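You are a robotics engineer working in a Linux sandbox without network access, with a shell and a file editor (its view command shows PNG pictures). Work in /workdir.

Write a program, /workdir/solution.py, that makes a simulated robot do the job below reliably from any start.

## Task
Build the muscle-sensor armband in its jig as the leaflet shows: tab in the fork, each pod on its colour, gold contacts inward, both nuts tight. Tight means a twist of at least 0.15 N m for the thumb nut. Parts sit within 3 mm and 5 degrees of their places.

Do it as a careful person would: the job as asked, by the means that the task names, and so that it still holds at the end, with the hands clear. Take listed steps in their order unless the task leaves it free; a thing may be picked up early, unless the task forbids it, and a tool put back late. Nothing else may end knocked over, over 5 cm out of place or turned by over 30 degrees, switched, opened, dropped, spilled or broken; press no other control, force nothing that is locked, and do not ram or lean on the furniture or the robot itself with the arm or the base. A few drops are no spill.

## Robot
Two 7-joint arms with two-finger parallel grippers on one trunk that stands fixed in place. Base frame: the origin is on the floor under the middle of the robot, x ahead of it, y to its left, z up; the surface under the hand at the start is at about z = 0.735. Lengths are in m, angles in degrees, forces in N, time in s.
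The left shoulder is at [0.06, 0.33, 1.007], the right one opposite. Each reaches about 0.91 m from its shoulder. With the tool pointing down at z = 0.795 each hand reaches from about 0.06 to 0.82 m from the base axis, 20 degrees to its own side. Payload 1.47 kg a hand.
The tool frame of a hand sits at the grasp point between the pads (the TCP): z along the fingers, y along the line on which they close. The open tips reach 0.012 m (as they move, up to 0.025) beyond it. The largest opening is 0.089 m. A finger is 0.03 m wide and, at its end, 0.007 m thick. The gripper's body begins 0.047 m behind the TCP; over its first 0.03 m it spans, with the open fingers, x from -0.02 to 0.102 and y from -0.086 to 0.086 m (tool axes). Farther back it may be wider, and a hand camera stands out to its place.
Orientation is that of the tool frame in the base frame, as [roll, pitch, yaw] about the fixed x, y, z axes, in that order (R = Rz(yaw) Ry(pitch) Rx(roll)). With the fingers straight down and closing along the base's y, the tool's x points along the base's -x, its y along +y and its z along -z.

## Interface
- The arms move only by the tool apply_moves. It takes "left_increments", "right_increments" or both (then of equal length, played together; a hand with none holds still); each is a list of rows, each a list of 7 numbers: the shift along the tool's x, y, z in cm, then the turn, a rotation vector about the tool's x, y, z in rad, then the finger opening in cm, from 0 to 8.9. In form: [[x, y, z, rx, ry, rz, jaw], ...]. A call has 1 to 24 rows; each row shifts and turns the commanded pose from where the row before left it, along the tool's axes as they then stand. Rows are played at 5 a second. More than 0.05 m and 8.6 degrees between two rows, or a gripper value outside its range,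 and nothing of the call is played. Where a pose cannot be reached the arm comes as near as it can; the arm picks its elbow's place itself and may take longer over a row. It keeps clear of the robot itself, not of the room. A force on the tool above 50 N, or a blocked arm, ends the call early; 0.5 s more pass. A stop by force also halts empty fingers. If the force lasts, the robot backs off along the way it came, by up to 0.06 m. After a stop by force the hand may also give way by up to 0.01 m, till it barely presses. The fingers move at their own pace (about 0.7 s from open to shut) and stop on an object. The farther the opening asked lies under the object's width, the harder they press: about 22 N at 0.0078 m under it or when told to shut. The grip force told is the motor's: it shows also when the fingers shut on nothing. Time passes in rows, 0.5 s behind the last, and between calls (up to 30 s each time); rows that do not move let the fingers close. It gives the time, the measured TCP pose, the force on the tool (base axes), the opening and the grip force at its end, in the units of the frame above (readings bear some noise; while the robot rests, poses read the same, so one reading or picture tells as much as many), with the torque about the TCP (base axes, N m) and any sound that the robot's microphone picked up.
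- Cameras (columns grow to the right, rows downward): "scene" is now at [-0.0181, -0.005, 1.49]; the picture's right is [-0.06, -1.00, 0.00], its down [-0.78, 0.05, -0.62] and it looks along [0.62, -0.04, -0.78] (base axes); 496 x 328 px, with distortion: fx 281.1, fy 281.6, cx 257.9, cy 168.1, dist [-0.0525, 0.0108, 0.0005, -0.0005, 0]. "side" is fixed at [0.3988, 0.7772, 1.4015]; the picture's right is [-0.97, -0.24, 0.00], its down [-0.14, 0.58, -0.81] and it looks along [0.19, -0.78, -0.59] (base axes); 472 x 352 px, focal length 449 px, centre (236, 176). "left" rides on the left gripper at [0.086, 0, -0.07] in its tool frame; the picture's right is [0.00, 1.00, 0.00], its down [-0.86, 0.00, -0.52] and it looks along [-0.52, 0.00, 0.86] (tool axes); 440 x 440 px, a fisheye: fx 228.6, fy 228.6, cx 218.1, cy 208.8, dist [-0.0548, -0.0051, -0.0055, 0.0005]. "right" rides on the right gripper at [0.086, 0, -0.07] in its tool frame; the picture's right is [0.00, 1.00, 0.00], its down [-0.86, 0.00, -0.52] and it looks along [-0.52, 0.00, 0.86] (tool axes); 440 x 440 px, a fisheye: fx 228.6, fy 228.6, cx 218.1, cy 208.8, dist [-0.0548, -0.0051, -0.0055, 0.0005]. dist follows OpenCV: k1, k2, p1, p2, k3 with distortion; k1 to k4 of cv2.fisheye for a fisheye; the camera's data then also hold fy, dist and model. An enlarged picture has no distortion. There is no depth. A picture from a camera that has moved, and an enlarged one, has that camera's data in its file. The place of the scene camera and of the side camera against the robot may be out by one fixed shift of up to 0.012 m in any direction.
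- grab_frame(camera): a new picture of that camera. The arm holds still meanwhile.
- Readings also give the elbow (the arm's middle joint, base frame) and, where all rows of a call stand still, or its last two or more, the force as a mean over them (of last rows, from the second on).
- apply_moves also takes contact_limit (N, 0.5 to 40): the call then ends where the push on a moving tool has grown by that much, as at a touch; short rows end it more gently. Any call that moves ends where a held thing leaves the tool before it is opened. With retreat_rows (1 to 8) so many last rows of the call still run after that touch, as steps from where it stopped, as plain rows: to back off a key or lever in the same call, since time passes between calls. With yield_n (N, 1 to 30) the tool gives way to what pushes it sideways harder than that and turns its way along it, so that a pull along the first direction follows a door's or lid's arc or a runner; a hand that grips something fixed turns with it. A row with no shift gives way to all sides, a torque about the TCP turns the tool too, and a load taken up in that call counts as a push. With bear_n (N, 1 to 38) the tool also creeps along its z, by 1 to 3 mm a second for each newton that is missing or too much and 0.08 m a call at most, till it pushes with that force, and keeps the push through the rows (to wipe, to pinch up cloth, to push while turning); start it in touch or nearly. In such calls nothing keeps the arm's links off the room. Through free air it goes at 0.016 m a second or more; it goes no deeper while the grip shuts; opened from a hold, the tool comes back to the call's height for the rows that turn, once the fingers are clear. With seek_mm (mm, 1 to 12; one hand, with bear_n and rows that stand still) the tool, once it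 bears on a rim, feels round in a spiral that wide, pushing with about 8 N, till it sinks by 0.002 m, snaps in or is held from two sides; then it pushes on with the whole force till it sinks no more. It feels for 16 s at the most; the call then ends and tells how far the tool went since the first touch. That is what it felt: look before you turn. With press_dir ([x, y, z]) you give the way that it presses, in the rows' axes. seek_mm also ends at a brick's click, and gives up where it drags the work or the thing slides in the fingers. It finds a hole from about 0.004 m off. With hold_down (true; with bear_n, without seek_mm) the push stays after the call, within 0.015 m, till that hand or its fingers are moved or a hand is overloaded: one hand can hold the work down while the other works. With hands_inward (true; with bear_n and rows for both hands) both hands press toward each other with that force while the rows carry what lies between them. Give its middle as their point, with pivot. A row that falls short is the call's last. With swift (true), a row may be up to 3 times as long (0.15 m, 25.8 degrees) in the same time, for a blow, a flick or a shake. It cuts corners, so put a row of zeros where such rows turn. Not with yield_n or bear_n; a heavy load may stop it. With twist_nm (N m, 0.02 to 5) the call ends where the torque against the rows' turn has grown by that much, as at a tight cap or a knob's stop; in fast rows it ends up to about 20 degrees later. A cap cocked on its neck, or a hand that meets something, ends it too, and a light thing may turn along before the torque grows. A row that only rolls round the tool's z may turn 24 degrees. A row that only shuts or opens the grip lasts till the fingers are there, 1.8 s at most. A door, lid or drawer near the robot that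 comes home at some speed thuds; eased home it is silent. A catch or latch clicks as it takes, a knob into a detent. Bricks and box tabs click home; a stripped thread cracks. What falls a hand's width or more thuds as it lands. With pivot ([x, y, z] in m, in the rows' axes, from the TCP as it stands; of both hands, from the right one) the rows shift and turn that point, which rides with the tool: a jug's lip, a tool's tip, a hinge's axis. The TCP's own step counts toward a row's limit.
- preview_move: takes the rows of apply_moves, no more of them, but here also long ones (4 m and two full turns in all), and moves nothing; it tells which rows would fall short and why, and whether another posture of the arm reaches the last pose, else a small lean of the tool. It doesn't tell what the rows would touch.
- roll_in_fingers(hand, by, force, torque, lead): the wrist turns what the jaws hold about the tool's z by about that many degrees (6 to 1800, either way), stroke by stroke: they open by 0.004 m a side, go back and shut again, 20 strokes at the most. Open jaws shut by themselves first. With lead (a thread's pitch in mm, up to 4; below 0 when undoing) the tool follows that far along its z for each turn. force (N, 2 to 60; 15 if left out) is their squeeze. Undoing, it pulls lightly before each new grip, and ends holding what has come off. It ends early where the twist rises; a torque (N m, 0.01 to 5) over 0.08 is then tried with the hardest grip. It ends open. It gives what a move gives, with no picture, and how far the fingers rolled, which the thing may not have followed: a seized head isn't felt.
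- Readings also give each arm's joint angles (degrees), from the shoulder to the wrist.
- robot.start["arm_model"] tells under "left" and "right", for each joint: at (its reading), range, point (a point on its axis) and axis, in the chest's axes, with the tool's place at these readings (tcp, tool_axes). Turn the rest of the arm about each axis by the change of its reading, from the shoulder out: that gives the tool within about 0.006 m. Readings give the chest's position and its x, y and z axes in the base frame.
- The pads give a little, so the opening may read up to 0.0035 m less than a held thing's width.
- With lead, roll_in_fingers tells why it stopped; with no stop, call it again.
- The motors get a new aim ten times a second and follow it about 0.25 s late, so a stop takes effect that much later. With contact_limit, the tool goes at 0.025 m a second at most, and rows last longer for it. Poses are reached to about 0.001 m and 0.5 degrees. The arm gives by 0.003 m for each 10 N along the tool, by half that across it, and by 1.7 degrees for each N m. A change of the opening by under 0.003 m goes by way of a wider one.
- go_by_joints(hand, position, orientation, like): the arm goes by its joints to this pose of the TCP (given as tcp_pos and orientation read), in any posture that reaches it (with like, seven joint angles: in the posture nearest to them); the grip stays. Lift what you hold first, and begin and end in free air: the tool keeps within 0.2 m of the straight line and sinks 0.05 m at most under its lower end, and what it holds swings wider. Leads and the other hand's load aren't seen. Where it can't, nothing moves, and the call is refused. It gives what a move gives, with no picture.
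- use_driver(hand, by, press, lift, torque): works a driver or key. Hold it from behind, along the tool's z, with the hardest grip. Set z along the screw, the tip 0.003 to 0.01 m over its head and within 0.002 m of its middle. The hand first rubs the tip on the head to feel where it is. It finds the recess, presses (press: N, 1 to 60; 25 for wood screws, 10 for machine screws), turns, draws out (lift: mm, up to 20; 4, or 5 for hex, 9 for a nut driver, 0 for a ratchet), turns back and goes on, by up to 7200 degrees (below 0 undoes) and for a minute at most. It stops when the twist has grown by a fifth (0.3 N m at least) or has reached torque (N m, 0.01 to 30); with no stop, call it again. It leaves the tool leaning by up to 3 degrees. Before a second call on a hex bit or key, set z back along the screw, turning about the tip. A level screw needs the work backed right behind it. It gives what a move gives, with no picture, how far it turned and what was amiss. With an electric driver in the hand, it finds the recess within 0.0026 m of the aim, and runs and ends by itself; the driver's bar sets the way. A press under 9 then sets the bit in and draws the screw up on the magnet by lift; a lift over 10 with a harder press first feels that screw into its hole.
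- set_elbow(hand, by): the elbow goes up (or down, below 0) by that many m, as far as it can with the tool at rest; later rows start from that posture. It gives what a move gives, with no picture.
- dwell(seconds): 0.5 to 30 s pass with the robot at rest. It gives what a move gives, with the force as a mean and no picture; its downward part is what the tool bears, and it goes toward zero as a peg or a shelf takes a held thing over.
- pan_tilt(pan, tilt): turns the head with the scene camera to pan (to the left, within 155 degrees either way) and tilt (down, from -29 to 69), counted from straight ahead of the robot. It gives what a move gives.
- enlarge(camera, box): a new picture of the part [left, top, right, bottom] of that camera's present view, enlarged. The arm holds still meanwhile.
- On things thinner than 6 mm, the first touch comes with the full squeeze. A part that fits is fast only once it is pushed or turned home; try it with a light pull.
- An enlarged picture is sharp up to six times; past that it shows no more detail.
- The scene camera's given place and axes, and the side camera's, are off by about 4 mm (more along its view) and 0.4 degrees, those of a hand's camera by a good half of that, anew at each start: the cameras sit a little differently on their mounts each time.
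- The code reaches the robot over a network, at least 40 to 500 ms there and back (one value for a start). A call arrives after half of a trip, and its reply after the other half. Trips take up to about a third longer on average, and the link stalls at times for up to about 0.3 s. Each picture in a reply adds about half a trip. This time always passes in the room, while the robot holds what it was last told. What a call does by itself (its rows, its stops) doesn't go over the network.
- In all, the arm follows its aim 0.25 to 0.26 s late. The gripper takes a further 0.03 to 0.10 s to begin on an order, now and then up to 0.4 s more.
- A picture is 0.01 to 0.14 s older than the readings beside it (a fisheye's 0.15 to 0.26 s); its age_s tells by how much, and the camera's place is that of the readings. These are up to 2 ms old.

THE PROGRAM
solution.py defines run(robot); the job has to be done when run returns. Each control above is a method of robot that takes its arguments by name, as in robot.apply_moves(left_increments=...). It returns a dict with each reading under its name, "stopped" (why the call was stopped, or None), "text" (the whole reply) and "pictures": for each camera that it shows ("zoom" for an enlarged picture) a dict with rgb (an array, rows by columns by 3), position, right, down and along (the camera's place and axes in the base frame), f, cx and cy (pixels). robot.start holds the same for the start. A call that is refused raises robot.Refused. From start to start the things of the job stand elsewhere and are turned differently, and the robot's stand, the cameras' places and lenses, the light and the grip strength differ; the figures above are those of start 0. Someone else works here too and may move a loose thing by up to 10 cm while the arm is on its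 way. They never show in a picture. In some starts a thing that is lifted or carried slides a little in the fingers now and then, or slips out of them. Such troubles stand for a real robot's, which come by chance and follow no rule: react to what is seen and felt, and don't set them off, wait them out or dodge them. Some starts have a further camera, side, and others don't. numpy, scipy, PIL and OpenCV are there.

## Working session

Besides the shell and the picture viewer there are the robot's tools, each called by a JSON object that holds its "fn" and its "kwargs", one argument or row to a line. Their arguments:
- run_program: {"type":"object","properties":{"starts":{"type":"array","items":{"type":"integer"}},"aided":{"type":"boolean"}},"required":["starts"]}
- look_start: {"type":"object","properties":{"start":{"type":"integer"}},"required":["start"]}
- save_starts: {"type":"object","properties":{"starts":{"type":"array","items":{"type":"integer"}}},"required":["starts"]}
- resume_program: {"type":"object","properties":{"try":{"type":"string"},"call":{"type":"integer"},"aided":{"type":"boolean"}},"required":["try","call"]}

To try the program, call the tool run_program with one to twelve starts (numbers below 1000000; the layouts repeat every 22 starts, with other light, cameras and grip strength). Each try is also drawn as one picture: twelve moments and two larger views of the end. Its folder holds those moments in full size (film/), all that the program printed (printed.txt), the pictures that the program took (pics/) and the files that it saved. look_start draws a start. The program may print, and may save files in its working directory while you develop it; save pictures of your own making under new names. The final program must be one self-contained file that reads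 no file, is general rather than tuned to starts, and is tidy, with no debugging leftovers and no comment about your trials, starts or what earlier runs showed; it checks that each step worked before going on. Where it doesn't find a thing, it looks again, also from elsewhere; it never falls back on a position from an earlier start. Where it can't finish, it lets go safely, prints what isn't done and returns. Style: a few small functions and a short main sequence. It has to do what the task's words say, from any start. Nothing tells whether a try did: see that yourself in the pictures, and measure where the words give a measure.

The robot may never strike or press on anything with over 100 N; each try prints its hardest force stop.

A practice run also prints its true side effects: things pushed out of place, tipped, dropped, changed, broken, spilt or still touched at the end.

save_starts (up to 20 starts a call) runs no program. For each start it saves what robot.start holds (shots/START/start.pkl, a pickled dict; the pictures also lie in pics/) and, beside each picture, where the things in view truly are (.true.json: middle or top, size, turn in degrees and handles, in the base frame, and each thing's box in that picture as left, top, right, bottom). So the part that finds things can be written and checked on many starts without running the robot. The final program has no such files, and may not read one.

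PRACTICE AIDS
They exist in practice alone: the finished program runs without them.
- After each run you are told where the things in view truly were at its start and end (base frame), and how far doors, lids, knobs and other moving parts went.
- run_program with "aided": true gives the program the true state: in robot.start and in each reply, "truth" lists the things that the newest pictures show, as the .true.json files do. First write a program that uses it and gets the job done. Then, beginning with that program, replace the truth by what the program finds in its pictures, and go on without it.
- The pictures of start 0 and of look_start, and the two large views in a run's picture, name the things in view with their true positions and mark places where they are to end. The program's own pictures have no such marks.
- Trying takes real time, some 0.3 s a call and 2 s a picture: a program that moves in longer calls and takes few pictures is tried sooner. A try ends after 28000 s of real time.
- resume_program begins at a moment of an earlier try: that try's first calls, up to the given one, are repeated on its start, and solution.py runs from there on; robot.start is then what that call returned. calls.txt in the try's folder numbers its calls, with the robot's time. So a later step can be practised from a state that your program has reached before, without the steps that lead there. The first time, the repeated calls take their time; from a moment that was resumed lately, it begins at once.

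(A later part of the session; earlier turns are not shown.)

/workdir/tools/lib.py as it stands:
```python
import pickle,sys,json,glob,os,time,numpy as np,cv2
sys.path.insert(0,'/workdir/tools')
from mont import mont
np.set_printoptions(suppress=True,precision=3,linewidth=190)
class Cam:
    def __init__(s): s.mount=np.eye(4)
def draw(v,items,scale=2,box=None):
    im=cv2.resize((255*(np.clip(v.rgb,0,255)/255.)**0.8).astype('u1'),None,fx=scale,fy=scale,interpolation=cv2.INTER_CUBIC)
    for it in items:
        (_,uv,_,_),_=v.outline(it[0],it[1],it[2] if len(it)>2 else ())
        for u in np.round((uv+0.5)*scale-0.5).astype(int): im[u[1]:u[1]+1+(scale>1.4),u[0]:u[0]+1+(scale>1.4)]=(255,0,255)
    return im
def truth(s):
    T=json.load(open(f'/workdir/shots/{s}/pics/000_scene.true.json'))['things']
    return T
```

```bash
cd /workdir && cat > tools/lg.sh <<'EOF'
#!/bin/bash
# lg.sh run_folder [from_time to_time]: log without plain moves
awk -v a=${2:-0} -v b=${3:-99999} '($1+0>=a && $1+0<=b)' runs/$1/log.txt | grep -v "^ *[0-9.]*      move .*[0-9] $" | grep -v "      jump\| state \|call .* apply_moves {'contact_limit'" | cut -c1-${W:-210}
EOF
chmod +x tools/lg.sh; tools/lg.sh 013_start1 | grep -v "   plan"
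```

```text
  56.8 calibrate left (705.2 100.4 735.2|yaw -90.0 tilt 0.0) mount [-0.1 -2.1 -0.1] [0.05, -0.0, 0.04] [('o001', '0.65'), ('o002', '0.70'), ('o003', '0.62'), ('o004', '0.59'), ('o005', '0.57'), ('o006', '0.56')
  98.0 calibrate right (705.2 100.4 735.2|yaw -90.0 tilt 0.0) mount [-0.7  1.7 -7.6] [0.09, 0.06, -0.17] [('o007', '0.55'), ('o008', '0.60'), ('o009', '0.63'), ('o010', '0.52')] leaflet (863.5 53.6 735.2|yaw -8
 110.0 survey o011 real 338 total 512
 110.0   found pod ring 0.84 (654.5 338.7 735.2|yaw 59.1 tilt 0.0)
 110.0   found green pod 0.81 (803.7 20.5 735.2|yaw 146.1 tilt 0.0)
 110.0   found yellow pod 0.65 (641.8 155.6 743.2|yaw 2.3 tilt 0.0)
 110.0   found orange pod 0.82 (420.0 -125.1 735.2|yaw -138.7 tilt 0.0)
 110.0   found red pod 0.89 (717.4 -53.0 735.2|yaw 30.4 tilt 0.0)
 110.0   found black pod 0.64 (545.2 -103.4 735.2|yaw -122.7 tilt 0.0)
 110.0   found white pod 0.72 (572.3 142.7 735.2|yaw -78.1 tilt 0.0)
 110.0   found purple pod 0.90 (687.7 54.8 743.2|yaw 62.3 tilt 0.0)
 110.0   found blue pod 0.74 (527.7 9.1 735.2|yaw -103.2 tilt 0.0)
 110.0   found top ring 0.98 (723.4 -278.9 735.2|yaw 141.3 tilt 0.0)
 110.0   found first nut 0.92 (517.9 56.8 735.2|yaw 0.8 tilt 0.0)
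 110.0   found second nut 0.85 (575.7 54.1 735.2|yaw 1.3 tilt 0.0)
 110.0 TRANSFER yellow pod aside (641.8 155.6 743.2|yaw 2.3 tilt 0.0)
 153.6   inspect yellow pod o012 g0.70 m76 (641.5 155.0 743.2|yaw 177.9 tilt 0.5) d[-0.2 -0.5 -0. ] r[  0.7   0.3 175.6]
 172.6   measure yellow pod o013 g0.72 m103 g0.73 m103 (490.0 131.4 820.9|yaw 180.0 tilt 1.8) in tool d[-0.  -1.1  1.3] r[ 0.   1.9 -0.1]
 182.7   lower: left -1.4
 192.7   inspect yellow pod o014 g0.72 m76 (490.9 129.4 735.2|yaw 179.8 tilt 0.2) d[ 0.9 -0.6  0. ] r[-0.  -0.2 -0.2]
 192.7 RESULT yellow pod not seated (490.9 129.4 735.2|yaw 179.8 tilt 0.2)
 200.5 survey o015 real 23 total 627
 200.5 TRANSFER purple pod aside (687.7 54.8 743.2|yaw 62.3 tilt 0.0)
 219.9   inspect purple pod o016 g0.62 m94 (687.1 55.1 743.0|yaw 63.8 tilt 0.4) d[-0.6  0.3 -0.2] r[0.3 0.3 1.5]
 237.0   measure purple pod o017 g0.64 m98 g0.65 m99 (474.7 -54.1 821.9|yaw 45.2 tilt 1.4) in tool d[-0.3 -0.2  0.8] r[-0.2  1.3 -0.1]
 247.1   lower: left -0.3
 257.2   inspect purple pod o018 g0.67 m109 (475.2 -54.6 735.4|yaw 45.4 tilt 0.3) d[ 1.2 -0.6  0.2] r[0.3 0.2 0.4]
 257.2 RESULT purple pod not seated (475.2 -54.6 735.4|yaw 45.4 tilt 0.3)
 263.4 survey o019 real 13 total 740
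 263.4 TRANSFER pod ring seat (654.5 338.7 735.2|yaw 59.1 tilt 0.0)
 281.8   inspect pod ring o020 g0.72 m654 (653.8 339.3 735.4|yaw 59.2 tilt 0.2) d[-0.8  0.6  0.2] r[0.2 0.1 0.1]
 306.0   measure pod ring o021 g0.63 m476 g0.63 m476 (706.1 101.1 821.6|yaw -90.1 tilt 0.4) in tool d[ 0.8 -0.5  0.1] r[ 0.1 -0.4  0.3]
 319.2   lower: left -0.2
 329.3   inspect pod ring o022 g0.58 m554 (705.2 100.0 743.4|yaw -90.1 tilt 0.2) d[ 0.  -0.3  0.2] r[-0.1  0.2 -0.1]
 329.3 RESULT pod ring done (705.2 100.0 743.4|yaw -90.1 tilt 0.2)
 341.0 survey o023 real 20 total 845
 341.0 TRANSFER green pod seat (803.7 20.5 735.2|yaw 146.1 tilt 0.0)
 360.3   inspect green pod o024 g0.77 m67 (803.3 20.7 735.1|yaw 145.1 tilt 0.1) d[-0.3  0.2 -0.1] r[-0.   0.1 -1. ]
 382.5   measure green pod o025 g0.71 m86 g0.72 m89 (490.1 210.2 825.7|yaw 135.1 tilt 0.7) in tool d[-1.  -0.4  1.9] r[-0.   0.6  0. ]
 392.9   lower: left -0.8
 404.5   inspect green pod o026 g0.72 m59 (490.3 208.7 734.9|yaw 135.1 tilt 0.1) d[ 0.3 -1.3 -0.3] r[-0.1  0.   0.1]
 404.5 RESULT green pod not seated (490.3 208.7 734.9|yaw 135.1 tilt 0.1)
 411.4 survey o027 real 17 total 944
 411.4 TRANSFER green pod seat (490.3 208.7 734.9|yaw 135.1 tilt 0.1)
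 436.1   inspect green pod o028 g0.72 m76 (490.6 208.9 735.0|yaw 135.0 tilt 0.3) d[0.3 0.3 0.1] r[ 0.  -0.3 -0.1]
 458.5   measure green pod o029 g0.73 m95 g0.73 m90 (737.0 142.4 820.8|yaw -32.9 tilt 2.9) in tool d[0.8 0.6 1.3] r[-1.8  2.4 -2.8]
 468.2      move 206 left 1 {'step': 0.001, 'contact_limit': 4} (737.8 141.2 803.8|yaw -39.0 tilt 2.4) d[ 1.3 -0.1 10.1] r[-0.3 -0.2  0.1] F [0.5, 0.4, 0.7] gap 16.9 23.0 ey 0.25 q3 0 q7 -22 STOP
 468.2   lower: left 8.1
 472.0   measure green pod o030 g0.71 m80 g0.72 m88 (736.1 143.2 823.2|yaw -35.7 tilt 0.4) in tool d[-0.1 -0.   0.4] r[-0.1 -0.  -0.3]
 481.6      move 212 left 1 {'step': 0.001, 'contact_limit': 4} (738.2 141.0 804.0|yaw -39.5 tilt 3.0) d[ 1.9 -0.5 10. ] r[ 0.1  0.3 -0.1] F [0.9, 0.0, 0.2] gap 16.9 22.7 ey 0.25 q3 0 q7 -22 STOP
 481.6   lower: left 8.0
 485.4   measure green pod o031 g0.74 m90 g0.73 m98 (738.1 143.7 824.4|yaw -36.4 tilt 0.4) in tool d[-0.4 -0.3  0.2] r[0.  0.  0.2]
 494.6      move 218 left 1 {'step': 0.001, 'contact_limit': 4} (738.9 140.8 804.3|yaw -39.5 tilt 3.0) d[1.3 0.5 9.9] r[ 0.1  0.2 -0.3] F [-0.6, -0.7, 0.5] gap 16.9 23.2 ey 0.25 q3 0 q7 -22 STOP
 494.6   lower: left 7.9
 499.8   measure green pod o032 g0.70 m90 g0.73 m84 (736.9 143.5 823.6|yaw -35.9 tilt 0.3) in tool d[-0.4 -0.3 -0.3] r[ 0.5  0.1 -0. ]
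 510.8   lower: left -1.2
 520.4   inspect green pod o033 g0.68 m71 (736.6 143.9 744.0|yaw -37.9 tilt 0.7) d[0.2 1.1 0.1] r[ 0.8 -0.3 -1.8]
 520.4 RESULT green pod done (736.6 143.9 744.0|yaw -37.9 tilt 0.7)
 526.8 survey o034 real 14 total 1092
 526.8 TRANSFER yellow pod seat (490.9 129.4 735.2|yaw 179.8 tilt 0.2)
 547.1   inspect yellow pod o035 g0.73 m76 (490.9 129.5 735.0|yaw 179.7 tilt 0.2) d[-0.1  0.1 -0.2] r[-0.1  0.3 -0. ]
 566.8   measure yellow pod o036 g0.75 m98 g0.75 m98 (755.7 116.4 822.8|yaw -72.4 tilt 1.7) in tool d[-0.7  1.2  0.7] r[0.5 1.5 0.1]
 576.9   lower: left 0.0
 586.8   inspect yellow pod o037 g0.76 m79 (756.3 116.5 743.6|yaw -71.9 tilt 0.1) d[ 0.7  0.1 -0.3] r[ 0.2 -0.2  0.2]
 586.8 RESULT yellow pod done (756.3 116.5 743.6|yaw -71.9 tilt 0.1)
 594.8 survey o038 real 13 total 1185
 594.8 TRANSFER orange pod seat (420.0 -125.1 735.2|yaw -138.7 tilt 0.0)
 617.6   inspect orange pod o039 g0.71 m72 (419.8 -125.2 736.2|yaw -137.3 tilt 0.8) d[-0.2 -0.1  1. ] r[-0.3  0.8  1.3]
 639.8   measure orange pod o040 g0.67 m82 g0.71 m89 (756.2 81.2 820.8|yaw -108.5 tilt 5.2) in tool d[-1.   1.3  2.7] r[0.1 2.1 0.4]
 650.8   lower: left -0.5
 660.5   inspect orange pod o041 g0.73 m73 (756.2 86.5 744.8|yaw -107.0 tilt 1.6) d[0.6 2.9 0.8] r[ 1.7 -0.4  1.1]
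 660.5 RESULT orange pod done (756.2 86.5 744.8|yaw -107.0 tilt 1.6)
 667.5 survey o042 real 16 total 1296
 667.5 TRANSFER red pod seat (717.4 -53.0 735.2|yaw 30.4 tilt 0.0)
 690.1   inspect red pod o043 g0.74 m79 (716.3 -52.5 735.0|yaw 31.7 tilt 0.1) d[-1.1  0.4 -0.2] r[-0.1 -0.   1.3]
 711.3   measure red pod o044 g0.74 m94 g0.74 m96 (489.7 128.8 821.0|yaw 48.2 tilt 1.8) in tool d[-0.9  0.4  1.5] r[-0.7  1.7 -3.1]
 721.7   lower: left -1.3
 731.4   inspect red pod o045 g0.67 m68 (490.8 130.3 735.9|yaw 42.4 tilt 0.6) d[0.8 0.3 0.6] r[ 0.5 -0.4 -2.6]
 731.4 RESULT red pod not seated (490.8 130.3 735.9|yaw 42.4 tilt 0.6)
 740.2 survey o046 real 19 total 1419
 740.2 TRANSFER red pod seat (490.8 130.3 735.9|yaw 42.4 tilt 0.6)
 765.7   inspect red pod o047 g0.80 m92 (491.0 129.8 734.8|yaw 42.2 tilt 0.2) d[ 0.2 -0.4 -1.1] r[-0.6  0.3 -0.2]
 790.0   measure red pod o048 g0.75 m101 g0.75 m101 (733.5 58.7 822.2|yaw -145.0 tilt 3.9) in tool d[1.  0.4 1.1] r[0.1 1.6 0.9]
 800.8   lower: left -0.6
 810.6   inspect red pod o049 g0.66 m71 (735.6 57.1 744.2|yaw -143.8 tilt 0.4) d[-0.8 -0.1  0.1] r[-0.   0.3  0.3]
 810.6 RESULT red pod done (735.6 57.1 744.2|yaw -143.8 tilt 0.4)
 817.7 survey o050 real 17 total 1549
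 817.7 TRANSFER black pod seat (545.2 -103.4 735.2|yaw -122.7 tilt 0.0)
 839.1   inspect black pod o051 g0.70 m73 (545.0 -103.8 735.4|yaw -124.1 tilt 1.3) d[-0.2 -0.4  0.2] r[-0.9  0.9 -1.4]
 861.7   measure black pod o052 g0.72 m100 g0.73 m101 (673.8 57.5 821.0|yaw 144.5 tilt 3.1) in tool d[-0.4 -0.1  1.1] r[-0.5  3.1 -0.3]
 872.0      move 390 left 1 {'step': 0.001, 'contact_limit': 4} (678.1 55.9 795.4|yaw -36.3 tilt 3.2) d[0.5 0.4 1.9] r[0.2 0.1 0.1] F [0.2, 0.3, -0.3] gap 16.9 22.3 ey 0.22 q3 1 q7 -11 STOP
 872.0   lower: left -0.1
 882.1   inspect black pod o053 g0.69 m69 (674.5 57.0 743.7|yaw 144.1 tilt 0.7) d[ 0.5 -0.2 -0.6] r[-0.5  0.2  0.1]
 882.1 RESULT black pod done (674.5 57.0 743.7|yaw 144.1 tilt 0.7)
 889.2 survey o054 real 12 total 1660
 889.2 TRANSFER white pod seat (572.3 142.7 735.2|yaw -78.1 tilt 0.0)
 908.0   inspect white pod o055 g0.76 m86 (572.1 142.7 735.1|yaw -77.9 tilt 0.5) d[-0.2  0.1 -0.1] r[0.5 0.2 0.3]
 928.4   measure white pod o056 g0.54 m66 g0.55 m67 (656.0 84.3 822.5|yaw 107.1 tilt 0.5) in tool d[ 0.2 -1.3 -0.1] r[0.3 0.3 0.8]
 939.0   lower: left -0.3
 949.1   inspect white pod o057 g0.32 m37 g0.28 m31 g0.30 m32 g0.30 m43 (624.6 132.8 775.5|yaw 28.6 tilt 66.0) d[-30.2  49.1  31.3] r[ 39.9 116.1 -57.9]
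 949.1 TROUBLE the white pod is not where it seemed to be
 968.7 survey o058 real 91 total 1861
 968.7   found white pod 0.54 (729.2 29.7 743.2|yaw 59.3 tilt 0.0)
 968.7 TRANSFER white pod seat (729.2 29.7 743.2|yaw 59.3 tilt 0.0)
1010.7   inspect white pod o059 g0.63 m78 (701.0 27.9 738.4|yaw 90.3 tilt 89.9) d[-28.2  -1.8  -4.8] r[23.1 87.7 23.6]
1010.7 TROUBLE no grip on the white pod is free
1023.6 survey o060 real 11 total 1947
1039.4   inspect white pod o061 g0.34 m63 g0.27 m51 g0.40 m43 g0.23 m30 (716.5 29.3 720.0|yaw 84.6 tilt 37.6) d[ 15.5   1.3 -18.4] r[ -4.4 -52.2  -3.3]
1058.5 survey o062 real 46 total 2046
1058.5   found white pod 0.89 (655.8 83.7 743.2|yaw 110.2 tilt 0.0)
1058.5 TRANSFER white pod seat (655.8 83.7 743.2|yaw 110.2 tilt 0.0)
1101.6   inspect white pod o063 g0.28 m38 g0.24 m38 g0.28 m33 g0.29 m34 (636.9 83.0 761.8|yaw -154.3 tilt 58.0) d[-18.9  -0.7  18.6] r[-32.6  59.3 101.8]
1101.6 TROUBLE the white pod is not where it seemed to be
1121.8 survey o064 real 98 total 2223
1121.8   found white pod 0.55 (729.1 29.7 743.2|yaw 59.2 tilt 0.0)
1121.8 TRANSFER white pod seat (729.1 29.7 743.2|yaw 59.2 tilt 0.0)
1164.0   inspect white pod o065 g0.39 m65 g0.26 m56 g0.30 m55 g0.33 m64 (687.6 32.5 739.4|yaw 82.5 tilt 87.6) d[-41.5   2.8  -3.8] r[45.6 77.  35.2]
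1164.0 TROUBLE the white pod is not where it seemed to be
1183.7 survey o066 real 87 total 2385
1183.7   found white pod 0.53 (939.9 409.1 744.5|yaw -166.0 tilt 90.0)
1225.8   inspect white pod o067 g0.25 m58 g0.23 m58 g0.24 m63 g0.30 m72 (924.6 453.2 772.2|yaw 13.8 tilt 62.5) d[-15.3  44.1  27.6] r[ 22.1 -38.5 172.1]
1245.5 survey o068 real 183 total 2645
1245.5   found white pod 0.51 (883.1 647.6 744.5|yaw -171.1 tilt 90.0)
1245.5 survey o069 real 40 total 2688
1245.5 survey o070 real 16 total 2706
1245.5 survey o071 real 16 total 2722
1245.5 END real 2724
```

```bash
cd /workdir && cat tools/mont.py; cat tools/fitlib.py; python3 tools/mont.py v/m1.jpg 1 1 runs/013_start1/o057*.jpg runs/013_start1/o059*.jpg runs/013_start1/o063*.jpg; python3 -c "
import cv2; print(cv2.imread('/workdir/v/m1.jpg').shape)"
```

```text
import sys
from PIL import Image, ImageDraw
def mont(files, out, cols=3, scale=1.0, label=True):
    ims=[Image.open(f).convert('RGB') if isinstance(f,str) else Image.fromarray(f) for f in files]
    ims=[i.resize((int(i.width*scale),int(i.height*scale)),Image.LANCZOS) for i in ims]
    w=max(i.width for i in ims); h=max(i.height for i in ims)
    rows=(len(ims)+cols-1)//cols
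    M=Image.new('RGB',(w*cols,h*rows))
    for k,i in enumerate(ims):
        M.paste(i,((k%cols)*w,(k//cols)*h))
        if label:
            t=files[k] if isinstance(files[k],str) else str(k)
            ImageDraw.Draw(M).text(((k%cols)*w+2,(k//cols)*h+2),t[-34:],fill=(255,255,0))
    M.save(out)
if __name__=='__main__':
    mont(sys.argv[4:],sys.argv[1],int(sys.argv[2]),float(sys.argv[3]))
exec(open('tools/lib.py').read())
for f in sorted(glob.glob('src/*.py')): exec(open(f).read())
np.set_printoptions(precision=2)
SH={}
def shape_for(tag):
    name=tag.split('_',1)[1]
    if name not in SH: SH[name]={'pod ring':pod_ring_shape,'top ring':top_ring_shape}.get(name,nut_shape if 'nut' in name else lambda:pod_shape(name.split()[0]))()
    return SH[name]
def load(p):
    d=pickle.load(open(p,'rb')); c=Cam(); c.mount=d['mount']; d['V']=[View(c,v['told'],v['f'],v['centre'],v['rgb'].astype('f4'),v['hands']) for v in d['views']]; d['shape']=shape_for(d['tag']); return d
EYE=pose([0.086,0,-0.07],np.array([[0,1,0],[-0.8562,0,-0.5166],[-0.5166,0,0.8562]]).T)
def tool_of(v): return v.told@inv(EYE)
def dd(A,B): return np.r_[(A-B)[:3,3]*1000,np.degrees(rotvec(A[:3,:3]@B[:3,:3].T))]
(1320, 880, 3)
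```

View /workdir/v/m1.jpg

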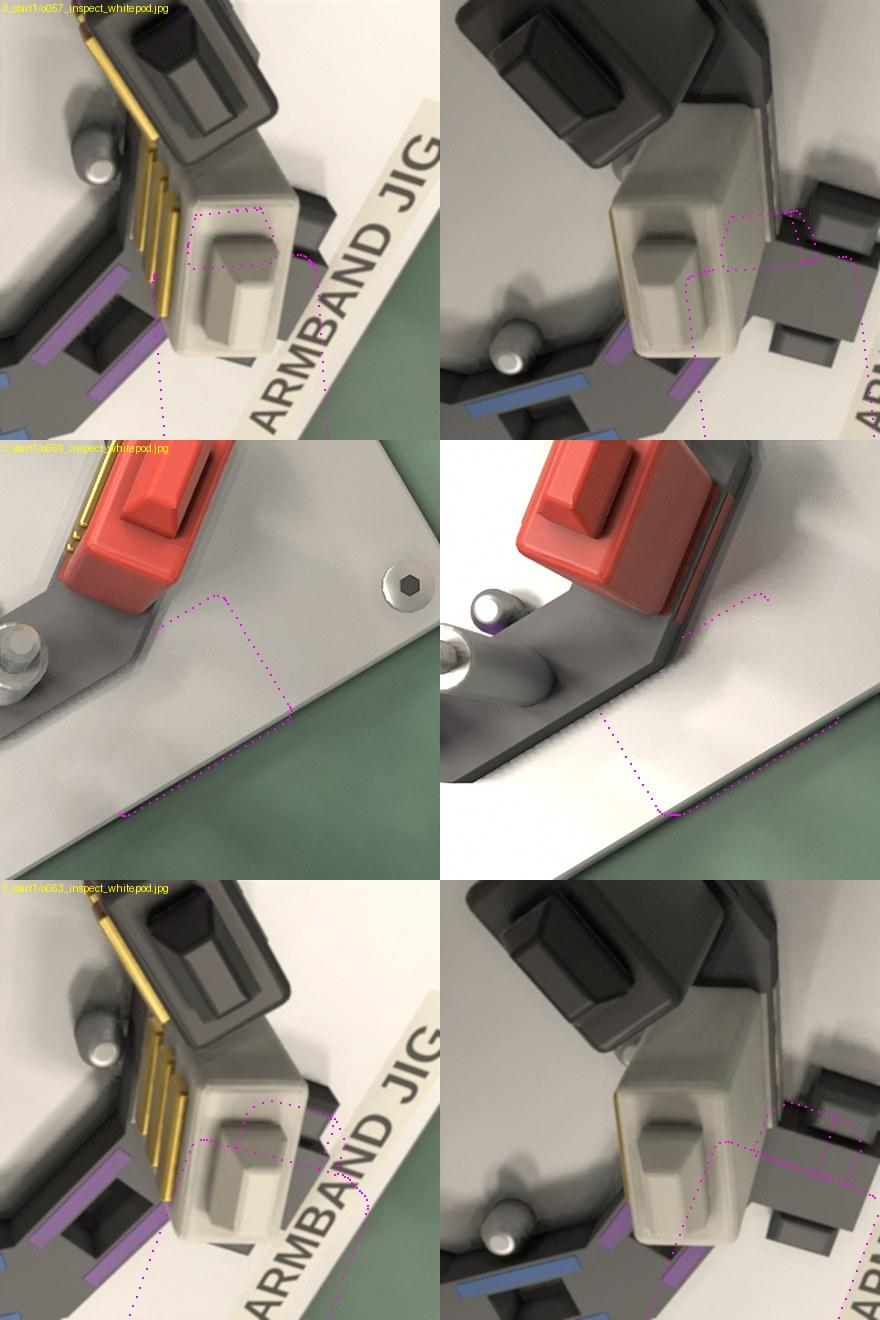

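```bash
cd /workdir && W=190 tools/lg.sh 013_start2 | grep -v "   plan\|RESULT"
```

```text
  59.9 calibrate left (654.2 199.9 735.0|yaw -90.1 tilt 0.0) mount [-2.2 -1.2 -0. ] [-0.18, 0.04, 0.07] [('o001', '0.67'), ('o002', '0.68'), ('o003', '0.56'), ('o004', '0.54'), ('o005', '0.4
  99.2 calibrate right (654.2 199.9 735.0|yaw -90.1 tilt 0.0) mount [ 0.2 -0.5 -1.7] [-0.13, -0.25, -0.02] [('o007', '0.57'), ('o008', '0.56'), ('o009', '0.46'), ('o010', '0.49')] leaflet (8
 111.9 survey o011 real 349 total 516
 111.9   found pod ring 0.79 (600.4 458.1 735.0|yaw -37.0 tilt 0.0)
 111.9   found green pod 0.69 (626.2 175.5 743.0|yaw -98.9 tilt 0.0)
 111.9   found yellow pod 0.69 (821.1 -43.9 735.0|yaw -40.0 tilt 0.0)
 111.9   found orange pod 0.87 (651.7 -74.5 735.0|yaw 38.4 tilt 0.0)
 111.9   found red pod 0.72 (626.7 321.4 735.0|yaw -28.8 tilt 0.0)
 111.9   found black pod 0.83 (702.7 163.5 743.0|yaw 36.6 tilt 0.0)
 111.9   found white pod 0.64 (762.9 544.5 735.0|yaw -140.2 tilt 0.0)
 111.9   found purple pod 0.68 (888.7 475.2 735.0|yaw -26.0 tilt 0.0)
 111.9   found blue pod 0.76 (475.2 -23.9 735.0|yaw -3.8 tilt 0.0)
 111.9   found top ring 0.93 (460.8 122.9 735.0|yaw 44.1 tilt 0.0)
 111.9   found first nut 0.88 (664.2 -186.4 735.0|yaw -0.1 tilt 0.0)
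 111.9   found second nut 0.88 (473.6 -82.6 735.0|yaw 0.1 tilt 0.0)
 111.9 TRANSFER green pod aside (626.2 175.5 743.0|yaw -98.9 tilt 0.0)
 154.5   inspect green pod o012 g0.87 m108 (627.2 175.8 742.8|yaw -99.9 tilt 0.4) d[ 1.   0.3 -0.2] r[-0.   0.4 -1. ]
 175.5   measure green pod o013 g0.83 m124 g0.83 m124 (486.5 252.3 821.4|yaw -90.1 tilt 1.2) in tool d[-0.2  1.   1.1] r[-0.1  1.3 -0.1]
 186.6      move 72 left 1 {'step': 0.001, 'contact_limit': 4} (486.7 254.2 785.4|yaw -0.1 tilt 1.6) d[ 0.6 -0.   1. ] r[-0.1  0.1 -0. ] F [-0.3, 0.4, -0.1] gap 26.0 22.3 ey 0.31 q3 -1 q7 9 
 186.6   lower: left -1.0
 196.8   inspect green pod o014 g0.87 m112 (486.7 253.6 734.8|yaw -89.8 tilt 0.4) d[ 0.7 -0.4 -0.2] r[-0.2  0.3  0.2]
 203.8 survey o015 real 25 total 634
 203.8 TRANSFER black pod aside (702.7 163.5 743.0|yaw 36.6 tilt 0.0)
 223.9   inspect black pod o016 g0.71 m78 (703.6 164.8 742.4|yaw 38.5 tilt 0.6) d[ 0.9  1.3 -0.6] r[-0.1  0.6  1.9]
 242.2   measure black pod o017 g0.72 m83 g0.74 m88 (558.3 30.7 821.3|yaw 44.4 tilt 2.5) in tool d[ 0.7 -0.2  0.6] r[-0.4  2.4  0.5]
 252.8   lower: left -1.3
 263.2   inspect black pod o018 g0.70 m75 (558.4 29.4 734.5|yaw 45.8 tilt 0.5) d[ 0.4 -0.6 -0.5] r[-0.5 -0.   0.8]
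 271.3 survey o019 real 17 total 749
 271.3 TRANSFER pod ring seat (600.4 458.1 735.0|yaw -37.0 tilt 0.0)
 288.8   inspect pod ring o020 g0.59 m541 (600.9 458.7 734.6|yaw -37.0 tilt 0.3) d[ 0.5  0.6 -0.4] r[-0.3  0.1  0. ]
 311.7   measure pod ring o021 g0.71 m601 g0.71 m602 (655.3 198.1 822.8|yaw -91.3 tilt 0.2) in tool d[1.7 0.9 0. ] r[ 0.2 -0.1  1.2]
 324.9   lower: left 0.0
 335.5   inspect pod ring o022 g0.62 m560 (655.4 199.4 742.6|yaw -90.2 tilt 0.3) d[ 1.1 -0.6 -0.4] r[ 0.3  0.2 -0.2]
 348.0 survey o023 real 21 total 855
 348.0 TRANSFER green pod seat (486.7 253.6 734.8|yaw -89.8 tilt 0.4)
 366.1   inspect green pod o024 g0.76 m82 (484.7 252.6 735.0|yaw -89.8 tilt 0.3) d[-2.  -1.   0.2] r[ 0.5 -0.1 -0. ]
 385.8   measure green pod o025 g0.84 m101 g0.84 m104 (686.8 242.1 821.2|yaw -36.5 tilt 2.2) in tool d[-0.4  0.1  1.2] r[0.9 2.1 0.1]
 397.0      move 171 left 1 {'step': 0.001, 'contact_limit': 4} (689.3 240.6 795.3|yaw -36.1 tilt 2.5) d[ 0.6 -0.3  1.7] r[-0.2 -0.1  0.2] F [-0.4, -0.2, -0.1] gap 16.9 21.0 ey 0.29 q3 0 q7 
 397.0   lower: left -0.3
 407.4   inspect green pod o026 g0.77 m92 (687.2 242.6 743.3|yaw -36.6 tilt 0.6) d[ 0.5  0.5 -0.1] r[ 0.3  0.  -0.4]
 414.9 survey o027 real 15 total 947
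 414.9 TRANSFER yellow pod seat (821.1 -43.9 735.0|yaw -40.0 tilt 0.0)
 437.8   inspect yellow pod o028 g0.80 m75 (821.9 -44.1 735.6|yaw -42.1 tilt 0.2) d[ 0.8 -0.1  0.6] r[ 0.2  0.1 -2.1]
 459.9   measure yellow pod o029 g0.53 m20 g0.58 m54 (704.2 216.5 825.6|yaw -72.5 tilt 2.0) in tool d[-2.   1.5  0.3] r[-0.3 -1.7  0.1]
 469.6      move 204 left 1 {'step': 0.001, 'contact_limit': 4} (703.1 224.6 815.0|yaw -72.9 tilt 35.4) d[ 0.7 -0.  10.7] r[-0.  -0.1  0.1] F [-0.2, -0.9, 1.2] gap 16.6 22.1 ey 0.34 q3 5 q7 
 469.6   lower: left 8.7
 473.5   measure yellow pod o030 g0.62 m63 g0.62 m63 (707.1 214.4 827.6|yaw -71.9 tilt 2.1) in tool d[ 1.3 -0.8  0.3] r[0.7 2.2 0.2]
 483.2      move 210 left 1 {'step': 0.001, 'contact_limit': 4} (703.9 224.4 815.1|yaw -72.8 tilt 33.1) d[ 1.2  0.9 10.8] r[ 0.   0.  -0.1] F [-0.3, 1.5, 0.3] gap 16.6 22.4 ey 0.33 q3 5 q7 -
 483.2   lower: left 8.8
 487.0   measure yellow pod o031 g0.63 m65 g0.61 m65 (706.4 215.8 826.5|yaw -72.5 tilt 0.4) in tool d[-0.5 -0.1  0.2] r[0.3 0.  0.3]
 497.1      move 216 left 1 {'step': 0.001, 'contact_limit': 4} (704.8 222.6 815.5|yaw -72.2 tilt 33.0) d[ 1.5  0.6 10.1] r[0. 0. 0.] F [1.3, 0.5, 0.6] gap 16.6 21.7 ey 0.33 q3 6 q7 -100 STO
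 497.1   lower: left 8.1
 502.2   measure yellow pod o032 g0.61 m60 g0.61 m60 (705.6 215.3 827.8|yaw -72.1 tilt 0.7) in tool d[ 0.2  0.8 -0.3] r[-0.2 -0.2 -0.2]
 511.8      move 223 left 1 {'step': 0.001, 'contact_limit': 4} (704.2 224.4 815.4|yaw -72.5 tilt 33.1) d[ 1.5 -0.6 12. ] r[ 0.1 -0.1  0. ] F [-0.1, 0.5, 1.1] gap 16.6 21.7 ey 0.33 q3 4 q7 -
 511.8   lower: left 10.0
 522.1   inspect yellow pod o033 g0.00 m-13 g0.23 m-3 g0.27 m4 g0.30 m4 (703.9 230.5 710.9|yaw -70.1 tilt 20.0) d[ -2.   15.  -32.3] r[19.7 -1.8  0.8]
 522.1 TROUBLE the yellow pod is not where it seemed to be
 535.1 survey o034 real 26 total 1115
 535.1   found yellow pod 0.69 (689.7 209.9 756.0|yaw -36.0 tilt 90.0)
 535.1 TRANSFER yellow pod seat (689.7 209.9 756.0|yaw -36.0 tilt 90.0)
 568.5   inspect yellow pod o035 g0.77 m93 (690.0 211.4 756.4|yaw 111.3 tilt 89.8) d[0.3 1.5 0.4] r[ 0.4  0.2 -0.2]
 587.6   measure yellow pod o036 g0.62 m66 g0.62 m67 (512.8 252.9 834.0|yaw 16.9 tilt 89.7) in tool d[-0.5  0.9  0.9] r[0.2 0.1 0.5]
 597.9      move 257 left 1 {'step': 0.001, 'contact_limit': 4} (470.6 253.9 773.9|yaw 0.9 tilt 0.4) d[ 0.2 -1.2  1.5] r[ 0.1 -0.2  0.2] F [0.4, 0.3, 1.3] gap 17.2 23.3 ey 0.31 q3 1 q7 11 ST
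 597.9   lower: left -0.5
 609.0   inspect yellow pod o037 g0.79 m100 (513.3 252.9 747.8|yaw -173.8 tilt 89.8) d[ 0.3 -1.1 -0.2] r[-0.   0.2  0.5]
 614.5 survey o038 real 13 total 1203
 614.5 TRANSFER yellow pod seat (513.3 252.9 747.8|yaw -173.8 tilt 89.8)
 635.2   inspect yellow pod o039 g0.82 m109 (512.9 252.9 749.5|yaw 16.4 tilt 89.8) d[-0.3  0.   1.7] r[ 0.1 -0.4  0. ]
 652.4 TROUBLE go_by_joints was refused: it found no way there; nothing moved
 662.0 survey o040 real 18 total 1274
 662.0   found yellow pod 0.72 (370.7 168.2 748.0|yaw 52.2 tilt 90.0)
 662.0 TRANSFER yellow pod seat (370.7 168.2 748.0|yaw 52.2 tilt 90.0)
 686.6   inspect yellow pod o041 g0.78 m90 (369.2 168.2 748.1|yaw -9.8 tilt 89.4) d[-1.5 -0.   0. ] r[-0.1 -0.6 -0.5]
 686.6 TROUBLE the left arm has no posture for its next pose
 698.3 survey o042 real 13 total 1330
 698.3 TRANSFER yellow pod seat (369.2 168.2 748.1|yaw -9.8 tilt 89.4)
 719.9   inspect yellow pod o043 g0.78 m92 (369.4 168.2 747.9|yaw 0.9 tilt 89.6) d[ 0.2  0.  -0.1] r[0.1 0.2 0.1]
 737.8 TROUBLE go_by_joints was refused: it found no way there; nothing moved
 754.6      move 332 left 1 {'step': 0.002, 'contact_limit': 3} (438.9 248.7 766.6|yaw -171.8 tilt 30.4) d[-0.7 -0.   2.2] r[-0. -0. -0.] F [0.3, 0.0, 0.3] gap 16.9 22.8 ey 0.32 q3 9 q7 -43 
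 760.6 survey o044 real 39 total 1455
 760.6   found yellow pod 0.64 (486.9 254.8 748.0|yaw -83.5 tilt 90.0)
 760.6 TRANSFER yellow pod seat (486.9 254.8 748.0|yaw -83.5 tilt 90.0)
 803.2   inspect yellow pod o045 g0.66 m72 (485.3 255.0 748.0|yaw -150.0 tilt 89.6) d[-1.6  0.2 -0. ] r[ 0.2 -0.3 -0. ]
 821.7 TROUBLE go_by_joints was refused: it found no way there; nothing moved
 838.0      move 360 left 1 {'step': 0.002, 'contact_limit': 3} (451.0 325.7 766.4|yaw -171.6 tilt 30.4) d[-0.7  0.2  2. ] r[0.2 0.  0.1] F [-0.6, 0.5, -0.4] gap 16.4 22.8 ey 0.21 q3 112 q7 
 845.8 survey o046 real 38 total 1591
 845.8   found yellow pod 0.62 (499.6 332.5 748.0|yaw -42.7 tilt 90.0)
 845.8 TRANSFER yellow pod seat (499.6 332.5 748.0|yaw -42.7 tilt 90.0)
 889.3   inspect yellow pod o047 g0.63 m64 (497.5 331.5 749.5|yaw 142.9 tilt 89.8) d[-2.1 -0.9  1.5] r[-0.2 -0.3 -0.6]
 913.2   measure yellow pod o048 g0.60 m65 g0.60 m65 (482.4 254.2 823.8|yaw -89.8 tilt 2.2) in tool d[-2.1 -3.3  1.5] r[ 1.1 -1.   1.4]
 923.4   lower: left -1.2
 934.1   inspect yellow pod o049 g0.76 m78 (487.4 254.8 734.7|yaw 90.2 tilt 0.4) d[ 1.4  0.8 -0.3] r[  -0.1   -0.6 -179.8]
 942.1 survey o050 real 18 total 1702
 942.1 TRANSFER yellow pod seat (487.4 254.8 734.7|yaw 90.2 tilt 0.4)
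 964.6   inspect yellow pod o051 g0.78 m84 (487.3 257.3 735.0|yaw 90.1 tilt 0.7) d[-0.1  2.5  0.4] r[-0.2 -0.4 -0.1]
 985.7   measure yellow pod o052 g0.66 m85 g0.71 m89 (705.6 214.4 820.8|yaw -70.7 tilt 2.1) in tool d[0.7 1.3 1.3] r[-0.3  2.4 -1.4]
 995.0      move 422 left 1 {'step': 0.001, 'contact_limit': 4} (707.4 213.7 803.7|yaw -73.4 tilt 2.7) d[ 0.9 -0.2 10.9] r[ 0.  -0.1  0.2] F [0.3, -0.7, 0.3] gap 16.8 22.1 ey 0.28 q3 0 q7 -6
 995.0   lower: left 8.9
 998.9   measure yellow pod o053 g0.69 m95 g0.71 m99 (706.2 216.5 821.6|yaw -72.6 tilt 0.4) in tool d[-0.4 -0.3  0.5] r[-0.1  0.2  0.5]
1010.1   lower: left -0.5
1020.2   inspect yellow pod o054 g0.76 m87 (705.3 215.9 743.8|yaw -72.4 tilt 0.2) d[-0.6  0.4  0.6] r[-0.  -0.1 -0.2]
1028.0 survey o055 real 21 total 1840
1028.0 TRANSFER orange pod seat (651.7 -74.5 735.0|yaw 38.4 tilt 0.0)
1049.2   inspect orange pod o056 g0.76 m94 (652.9 -73.3 734.7|yaw 38.9 tilt 0.7) d[ 1.2  1.2 -0.3] r[-0.7  0.2  0.5]
1072.4   measure orange pod o057 g0.49 m58 g0.49 m58 (705.5 182.5 821.4|yaw -108.3 tilt 1.5) in tool d[0.8 0.4 0.4] r[0.8 1.5 0.2]
1083.5   lower: left 0.6
1094.3   inspect orange pod o058 g0.75 m85 (704.8 183.1 744.1|yaw -107.9 tilt 0.5) d[-0.9  0.3  1. ] r[ 0.2 -0.3  0.3]
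1102.2 survey o059 real 19 total 1970
1102.2 TRANSFER red pod seat (626.7 321.4 735.0|yaw -28.8 tilt 0.0)
1123.0   inspect red pod o060 g0.81 m95 (626.8 321.0 734.7|yaw -27.3 tilt 0.5) d[ 0.1 -0.4 -0.3] r[-0.1  0.5  1.5]
1143.9   measure red pod o061 g0.80 m96 g0.68 m80 (685.6 155.8 821.3|yaw -144.1 tilt 1.5) in tool d[0.8 0.2 0.7] r[0.9 1.5 0.1]
1153.7      move 494 left 1 {'step': 0.001, 'contact_limit': 4} (683.9 152.7 803.6|yaw -144.4 tilt 1.6) d[ 1.  -0.6 11.2] r[-0.1  0.1 -0.3] F [0.1, 0.1, 1.7] gap 17.0 22.1 ey 0.27 q3 2 q7 -1
1153.7   lower: left 9.2
1157.5   measure red pod o062 g0.77 m91 g0.78 m93 (687.0 155.7 822.5|yaw -144.6 tilt 0.5) in tool d[ 0.3 -0.3  0.3] r[-0.1  0.2  0.1]
1167.3      move 500 left 1 {'step': 0.001, 'contact_limit': 4} (683.9 152.7 803.6|yaw -144.0 tilt 1.7) d[ 1.1 -1.  10.6] r[-0.1  0.   0. ] F [0.2, -0.6, 0.7] gap 17.0 23.3 ey 0.27 q3 3 q7 -
1167.3   lower: left 8.6
1171.0   measure red pod o063 g0.77 m106 g0.78 m107 (687.1 156.3 822.9|yaw -144.0 tilt 1.2) in tool d[-0.5  0.8 -0.8] r[-1.  -0.1 -0.1]
1180.5      move 506 left 1 {'step': 0.001, 'contact_limit': 4} (682.7 151.9 803.5|yaw -143.9 tilt 1.4) d[ 1.3 -0.9 10.8] r[-0.2 -0.1  0.2] F [0.0, 0.2, 1.2] gap 17.0 22.3 ey 0.27 q3 4 q7 -1
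1180.5   lower: left 8.8
1185.5   measure red pod o064 g0.78 m109 g0.80 m98 (686.0 155.8 822.4|yaw -143.9 tilt 0.3) in tool d[-0.  -0.   0.3] r[-0.1  0.2 -0.2]
1195.5      move 513 left 1 {'step': 0.001, 'contact_limit': 4} (684.5 154.0 803.7|yaw -144.4 tilt 1.5) d[ 0.9 -0.3 10.4] r[-0.1  0.  -0. ] F [-0.4, -0.5, -0.4] gap 17.0 22.4 ey 0.27 q3 2 q7
1195.5   lower: left 8.4
1206.0   inspect red pod o065 g0.32 m26 g0.61 m50 (646.1 204.4 741.5|yaw 41.3 tilt 74.8) d[-40.2  48.   -1.5] r[ -65.2   84.4 -138.5]
1217.8 survey o066 real 24 total 2174
1236.7   inspect red pod o067 g0.86 m165 (680.8 168.3 753.2|yaw -129.3 tilt 90.0) d[ 34.6 -36.1  11.7] r[  17.7  -14.3 -169. ]
1249.0 survey o068 real 12 total 2226
1249.0 TRANSFER red pod seat (680.8 168.3 753.2|yaw -129.3 tilt 90.0)
1268.3   inspect red pod o069 g0.91 m149 (682.8 166.8 752.2|yaw -129.5 tilt 89.8) d[ 2.1 -1.5 -1. ] r[ 0.   0.2 -0.2]
1287.6   measure red pod o070 g0.90 m126 g0.89 m125 (513.0 253.0 831.8|yaw -89.8 tilt 89.8) in tool d[-0.1  0.4  0.1] r[-0.8  0.2 -0.4]
1297.8      move 562 left 1 {'step': 0.001, 'contact_limit': 4} (470.2 255.2 769.1|yaw -0.0 tilt 0.8) d[0.1 0.9 1.6] r[-0.  -0.1  0. ] F [-0.3, 0.8, 0.9] gap 26.0 23.2 ey 0.31 q3 -3 q7 11 ST
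1297.8   lower: left -0.4
1308.2   inspect red pod o071 g0.90 m157 (512.8 255.1 744.0|yaw -90.0 tilt 89.9) d[-0.2  1.1 -0.3] r[ 0.2  0.1 -0. ]
1314.5 survey o072 real 15 total 2318
1314.5 TRANSFER red pod seat (512.8 255.1 744.0|yaw -90.0 tilt 89.9)
1334.6   inspect red pod o073 g0.91 m138 (512.2 255.1 745.4|yaw -90.1 tilt 89.5) d[-0.6  0.1  1.3] r[-0.3  0.4 -0.1]
1361.0   measure red pod o074 g0.85 m156 g0.86 m157 (496.6 341.3 823.3|yaw -91.0 tilt 0.7) in tool d[-0.6  0.2  1.5] r[1.1 0.2 0.5]
1371.4   lower: left -1.3
1381.8   inspect red pod o075 g0.88 m152 (498.2 342.6 733.4|yaw -89.4 tilt 0.5) d[ 0.2  0.6 -1.6] r[-0.1  0.4  0.6]
1390.4 survey o076 real 20 total 2445
1390.4 TRANSFER red pod seat (498.2 342.6 733.4|yaw -89.4 tilt 0.5)
1411.7   inspect red pod o077 g0.75 m82 (498.5 344.4 735.4|yaw -89.1 tilt 0.6) d[0.3 1.8 2. ] r[-0.4 -0.5  0.3]
1433.0   measure red pod o078 g0.70 m94 g0.70 m94 (685.1 158.2 820.6|yaw -144.8 tilt 2.0) in tool d[-0.4 -1.3  1.7] r[0.3 1.7 0.8]
1444.0      move 629 left 1 {'step': 0.001, 'contact_limit': 4} (685.3 154.9 803.9|yaw 36.5 tilt 1.7) d[ 0.8 -0.3 11.1] r[-0.   0.1 -0.1] F [0.6, 0.4, 0.6] gap 16.8 21.4 ey 0.27 q3 0 q7 51 S
1444.0   lower: left 9.1
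1447.8   measure red pod o079 g0.71 m96 g0.71 m96 (686.1 156.3 821.9|yaw -144.3 tilt 0.5) in tool d[0.  0.1 0.6] r[ 0.1  0.2 -0. ]
1457.8      move 635 left 1 {'step': 0.001, 'contact_limit': 4} (684.3 154.4 804.0|yaw 36.5 tilt 1.7) d[-0.  -1.  10.3] r[ 0.2 -0.  -0.1] F [0.3, 0.4, 0.7] gap 16.8 21.7 ey 0.27 q3 0 q7 51 S
1457.8   lower: left 8.3
1461.7   measure red pod o080 g0.73 m103 g0.72 m99 (685.8 155.8 822.4|yaw -144.1 tilt 0.4) in tool d[-0.4 -0.3 -0.2] r[-0.1 -0.1 -0.2]
1471.6      move 641 left 1 {'step': 0.001, 'contact_limit': 4} (685.1 155.7 803.9|yaw 36.5 tilt 1.5) d[-0.7 -0.6 10.6] r[ 0.  -0.3  0.1] F [0.0, -0.5, 1.5] gap 16.8 21.6 ey 0.26 q3 0 q7 51 
1471.6   lower: left 8.6
1476.3   measure red pod o081 g0.69 m91 g0.70 m93 (686.2 156.7 822.5|yaw -144.6 tilt 0.5) in tool d[ 0.1 -0.1  0. ] r[0.3 0.2 0.5]
1486.5      move 648 left 1 {'step': 0.001, 'contact_limit': 4} (683.6 153.6 804.0|yaw 37.1 tilt 1.8) d[ 0.3 -1.  10.5] r[0.2 0.  0.2] F [-0.5, -0.1, 0.4] gap 16.8 21.7 ey 0.26 q3 -0 q7 51 S
1486.5   lower: left 8.5
1496.9   inspect red pod o082 g0.33 m2 g0.37 m11 g0.42 m8 g0.39 m3 (659.6 139.5 752.3|yaw -25.3 tilt 75.1) d[-26.8 -16.8   9.2] r[ 73.   66.  124.8]
1496.9 TROUBLE the red pod is not where it seemed to be
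1517.5 survey o083 real 23 total 2691
1517.5   found red pod 0.53 (695.6 168.0 743.0|yaw -131.8 tilt 0.0)
1517.5 TRANSFER red pod seat (695.6 168.0 743.0|yaw -131.8 tilt 0.0)
1545.0   inspect red pod o084 g0.33 m26 g0.39 m37 g0.41 m41 g0.43 m43 (661.4 145.3 781.9|yaw 127.8 tilt 72.6) d[-34.2 -22.6  38.9] r[-119.3    0.9  -70. ]
1573.4 TROUBLE the red pod is not in the fingers
1579.8 survey o085 real 26 total 2815
1579.8   found red pod 0.56 (695.8 168.1 743.0|yaw -133.2 tilt 0.0)
1579.8 TRANSFER red pod seat (695.8 168.1 743.0|yaw -133.2 tilt 0.0)
1610.0   inspect red pod o086 g0.44 m18 g0.63 m51 (688.3 153.9 754.0|yaw -143.4 tilt 17.6) d[ -7.5 -14.2  11. ] r[-17.4  -2.8  -8.8]
1634.0   measure red pod o087 g0.66 m81 g0.66 m76 (685.6 155.6 820.1|yaw -145.1 tilt 0.9) in tool d[-0.9 -0.4  1.5] r[-0.3  1.   1. ]
1644.0      move 702 left 1 {'step': 0.001, 'contact_limit': 4} (686.8 154.8 803.6|yaw 36.7 tilt 1.6) d[ 1.5 -1.3 10.3] r[0.1 0.2 0.1] F [0.1, 0.3, 0.5] gap 16.7 20.7 ey 0.26 q3 -0 q7 52 STO
1644.0   lower: left 8.3
1647.9   measure red pod o088 g0.73 m99 g0.73 m99 (688.2 156.8 822.6|yaw -144.5 tilt 0.5) in tool d[ 1.  -0.2 -1.2] r[-0.3 -0.4  0.4]
1657.7      move 708 left 1 {'step': 0.001, 'contact_limit': 4} (684.8 152.6 803.5|yaw 36.7 tilt 1.3) d[ 0.5 -2.3 11.5] r[ 0.2 -0.1 -0.2] F [-0.2, 0.1, 0.3] gap 16.7 20.3 ey 0.26 q3 -1 q7 52
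1657.7   lower: left 9.5
1661.5   measure red pod o089 g0.76 m102 g0.73 m100 (686.1 155.1 821.7|yaw -143.6 tilt 0.4) in tool d[-0.3 -0.2  0.1] r[ 0.  -0.2 -0.9]
1670.7      move 714 left 1 {'step': 0.001, 'contact_limit': 4} (686.1 153.4 803.5|yaw 36.2 tilt 1.2) d[ 0.4 -2.4 11.1] r[ 0.  -0.   0.2] F [0.5, 0.1, 0.6] gap 16.7 20.4 ey 0.26 q3 -1 q7 52 
1670.7   lower: left 9.1
1675.6   measure red pod o090 g0.79 m110 g0.79 m111 (686.8 155.8 822.5|yaw -143.9 tilt 0.5) in tool d[0.2 0.1 0. ] r[ 0.1 -0.1 -0.1]
1685.6      move 721 left 1 {'step': 0.001, 'contact_limit': 4} (683.8 153.0 803.6|yaw 36.2 tilt 1.3) d[ 0.9 -1.  11.1] r[0.1 0.2 0.3] F [-0.4, -0.1, -0.4] gap 16.7 20.0 ey 0.26 q3 -1 q7 52 
1685.6   lower: left 9.1
1696.0   inspect red pod o091 g0.36 m42 g0.78 m69 (685.0 161.6 764.1|yaw -155.9 tilt 69.4) d[-1.3  5.3 21.1] r[-95.5 -56.7  -9.9]
1707.4 survey o092 real 23 total 3032
1727.2   inspect red pod o093 g0.84 m170 (682.3 160.8 763.0|yaw -158.9 tilt 75.5) d[-2.7 -0.8 -1.1] r[ 6.2  1.  -2.7]
1740.7 survey o094 real 18 total 3093
1759.6   inspect red pod o095 g0.85 m174 (682.1 161.0 762.9|yaw -158.9 tilt 76.3) d[-0.2  0.1 -0.1] r[0.6 0.6 0.1]
1772.0 survey o096 real 12 total 3144
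1790.5   inspect red pod o097 g0.79 m161 (682.0 161.0 763.2|yaw -159.1 tilt 75.9) d[-0.1  0.1  0.2] r[-0.5  0.  -0.3]
1804.2 END real 3181
```

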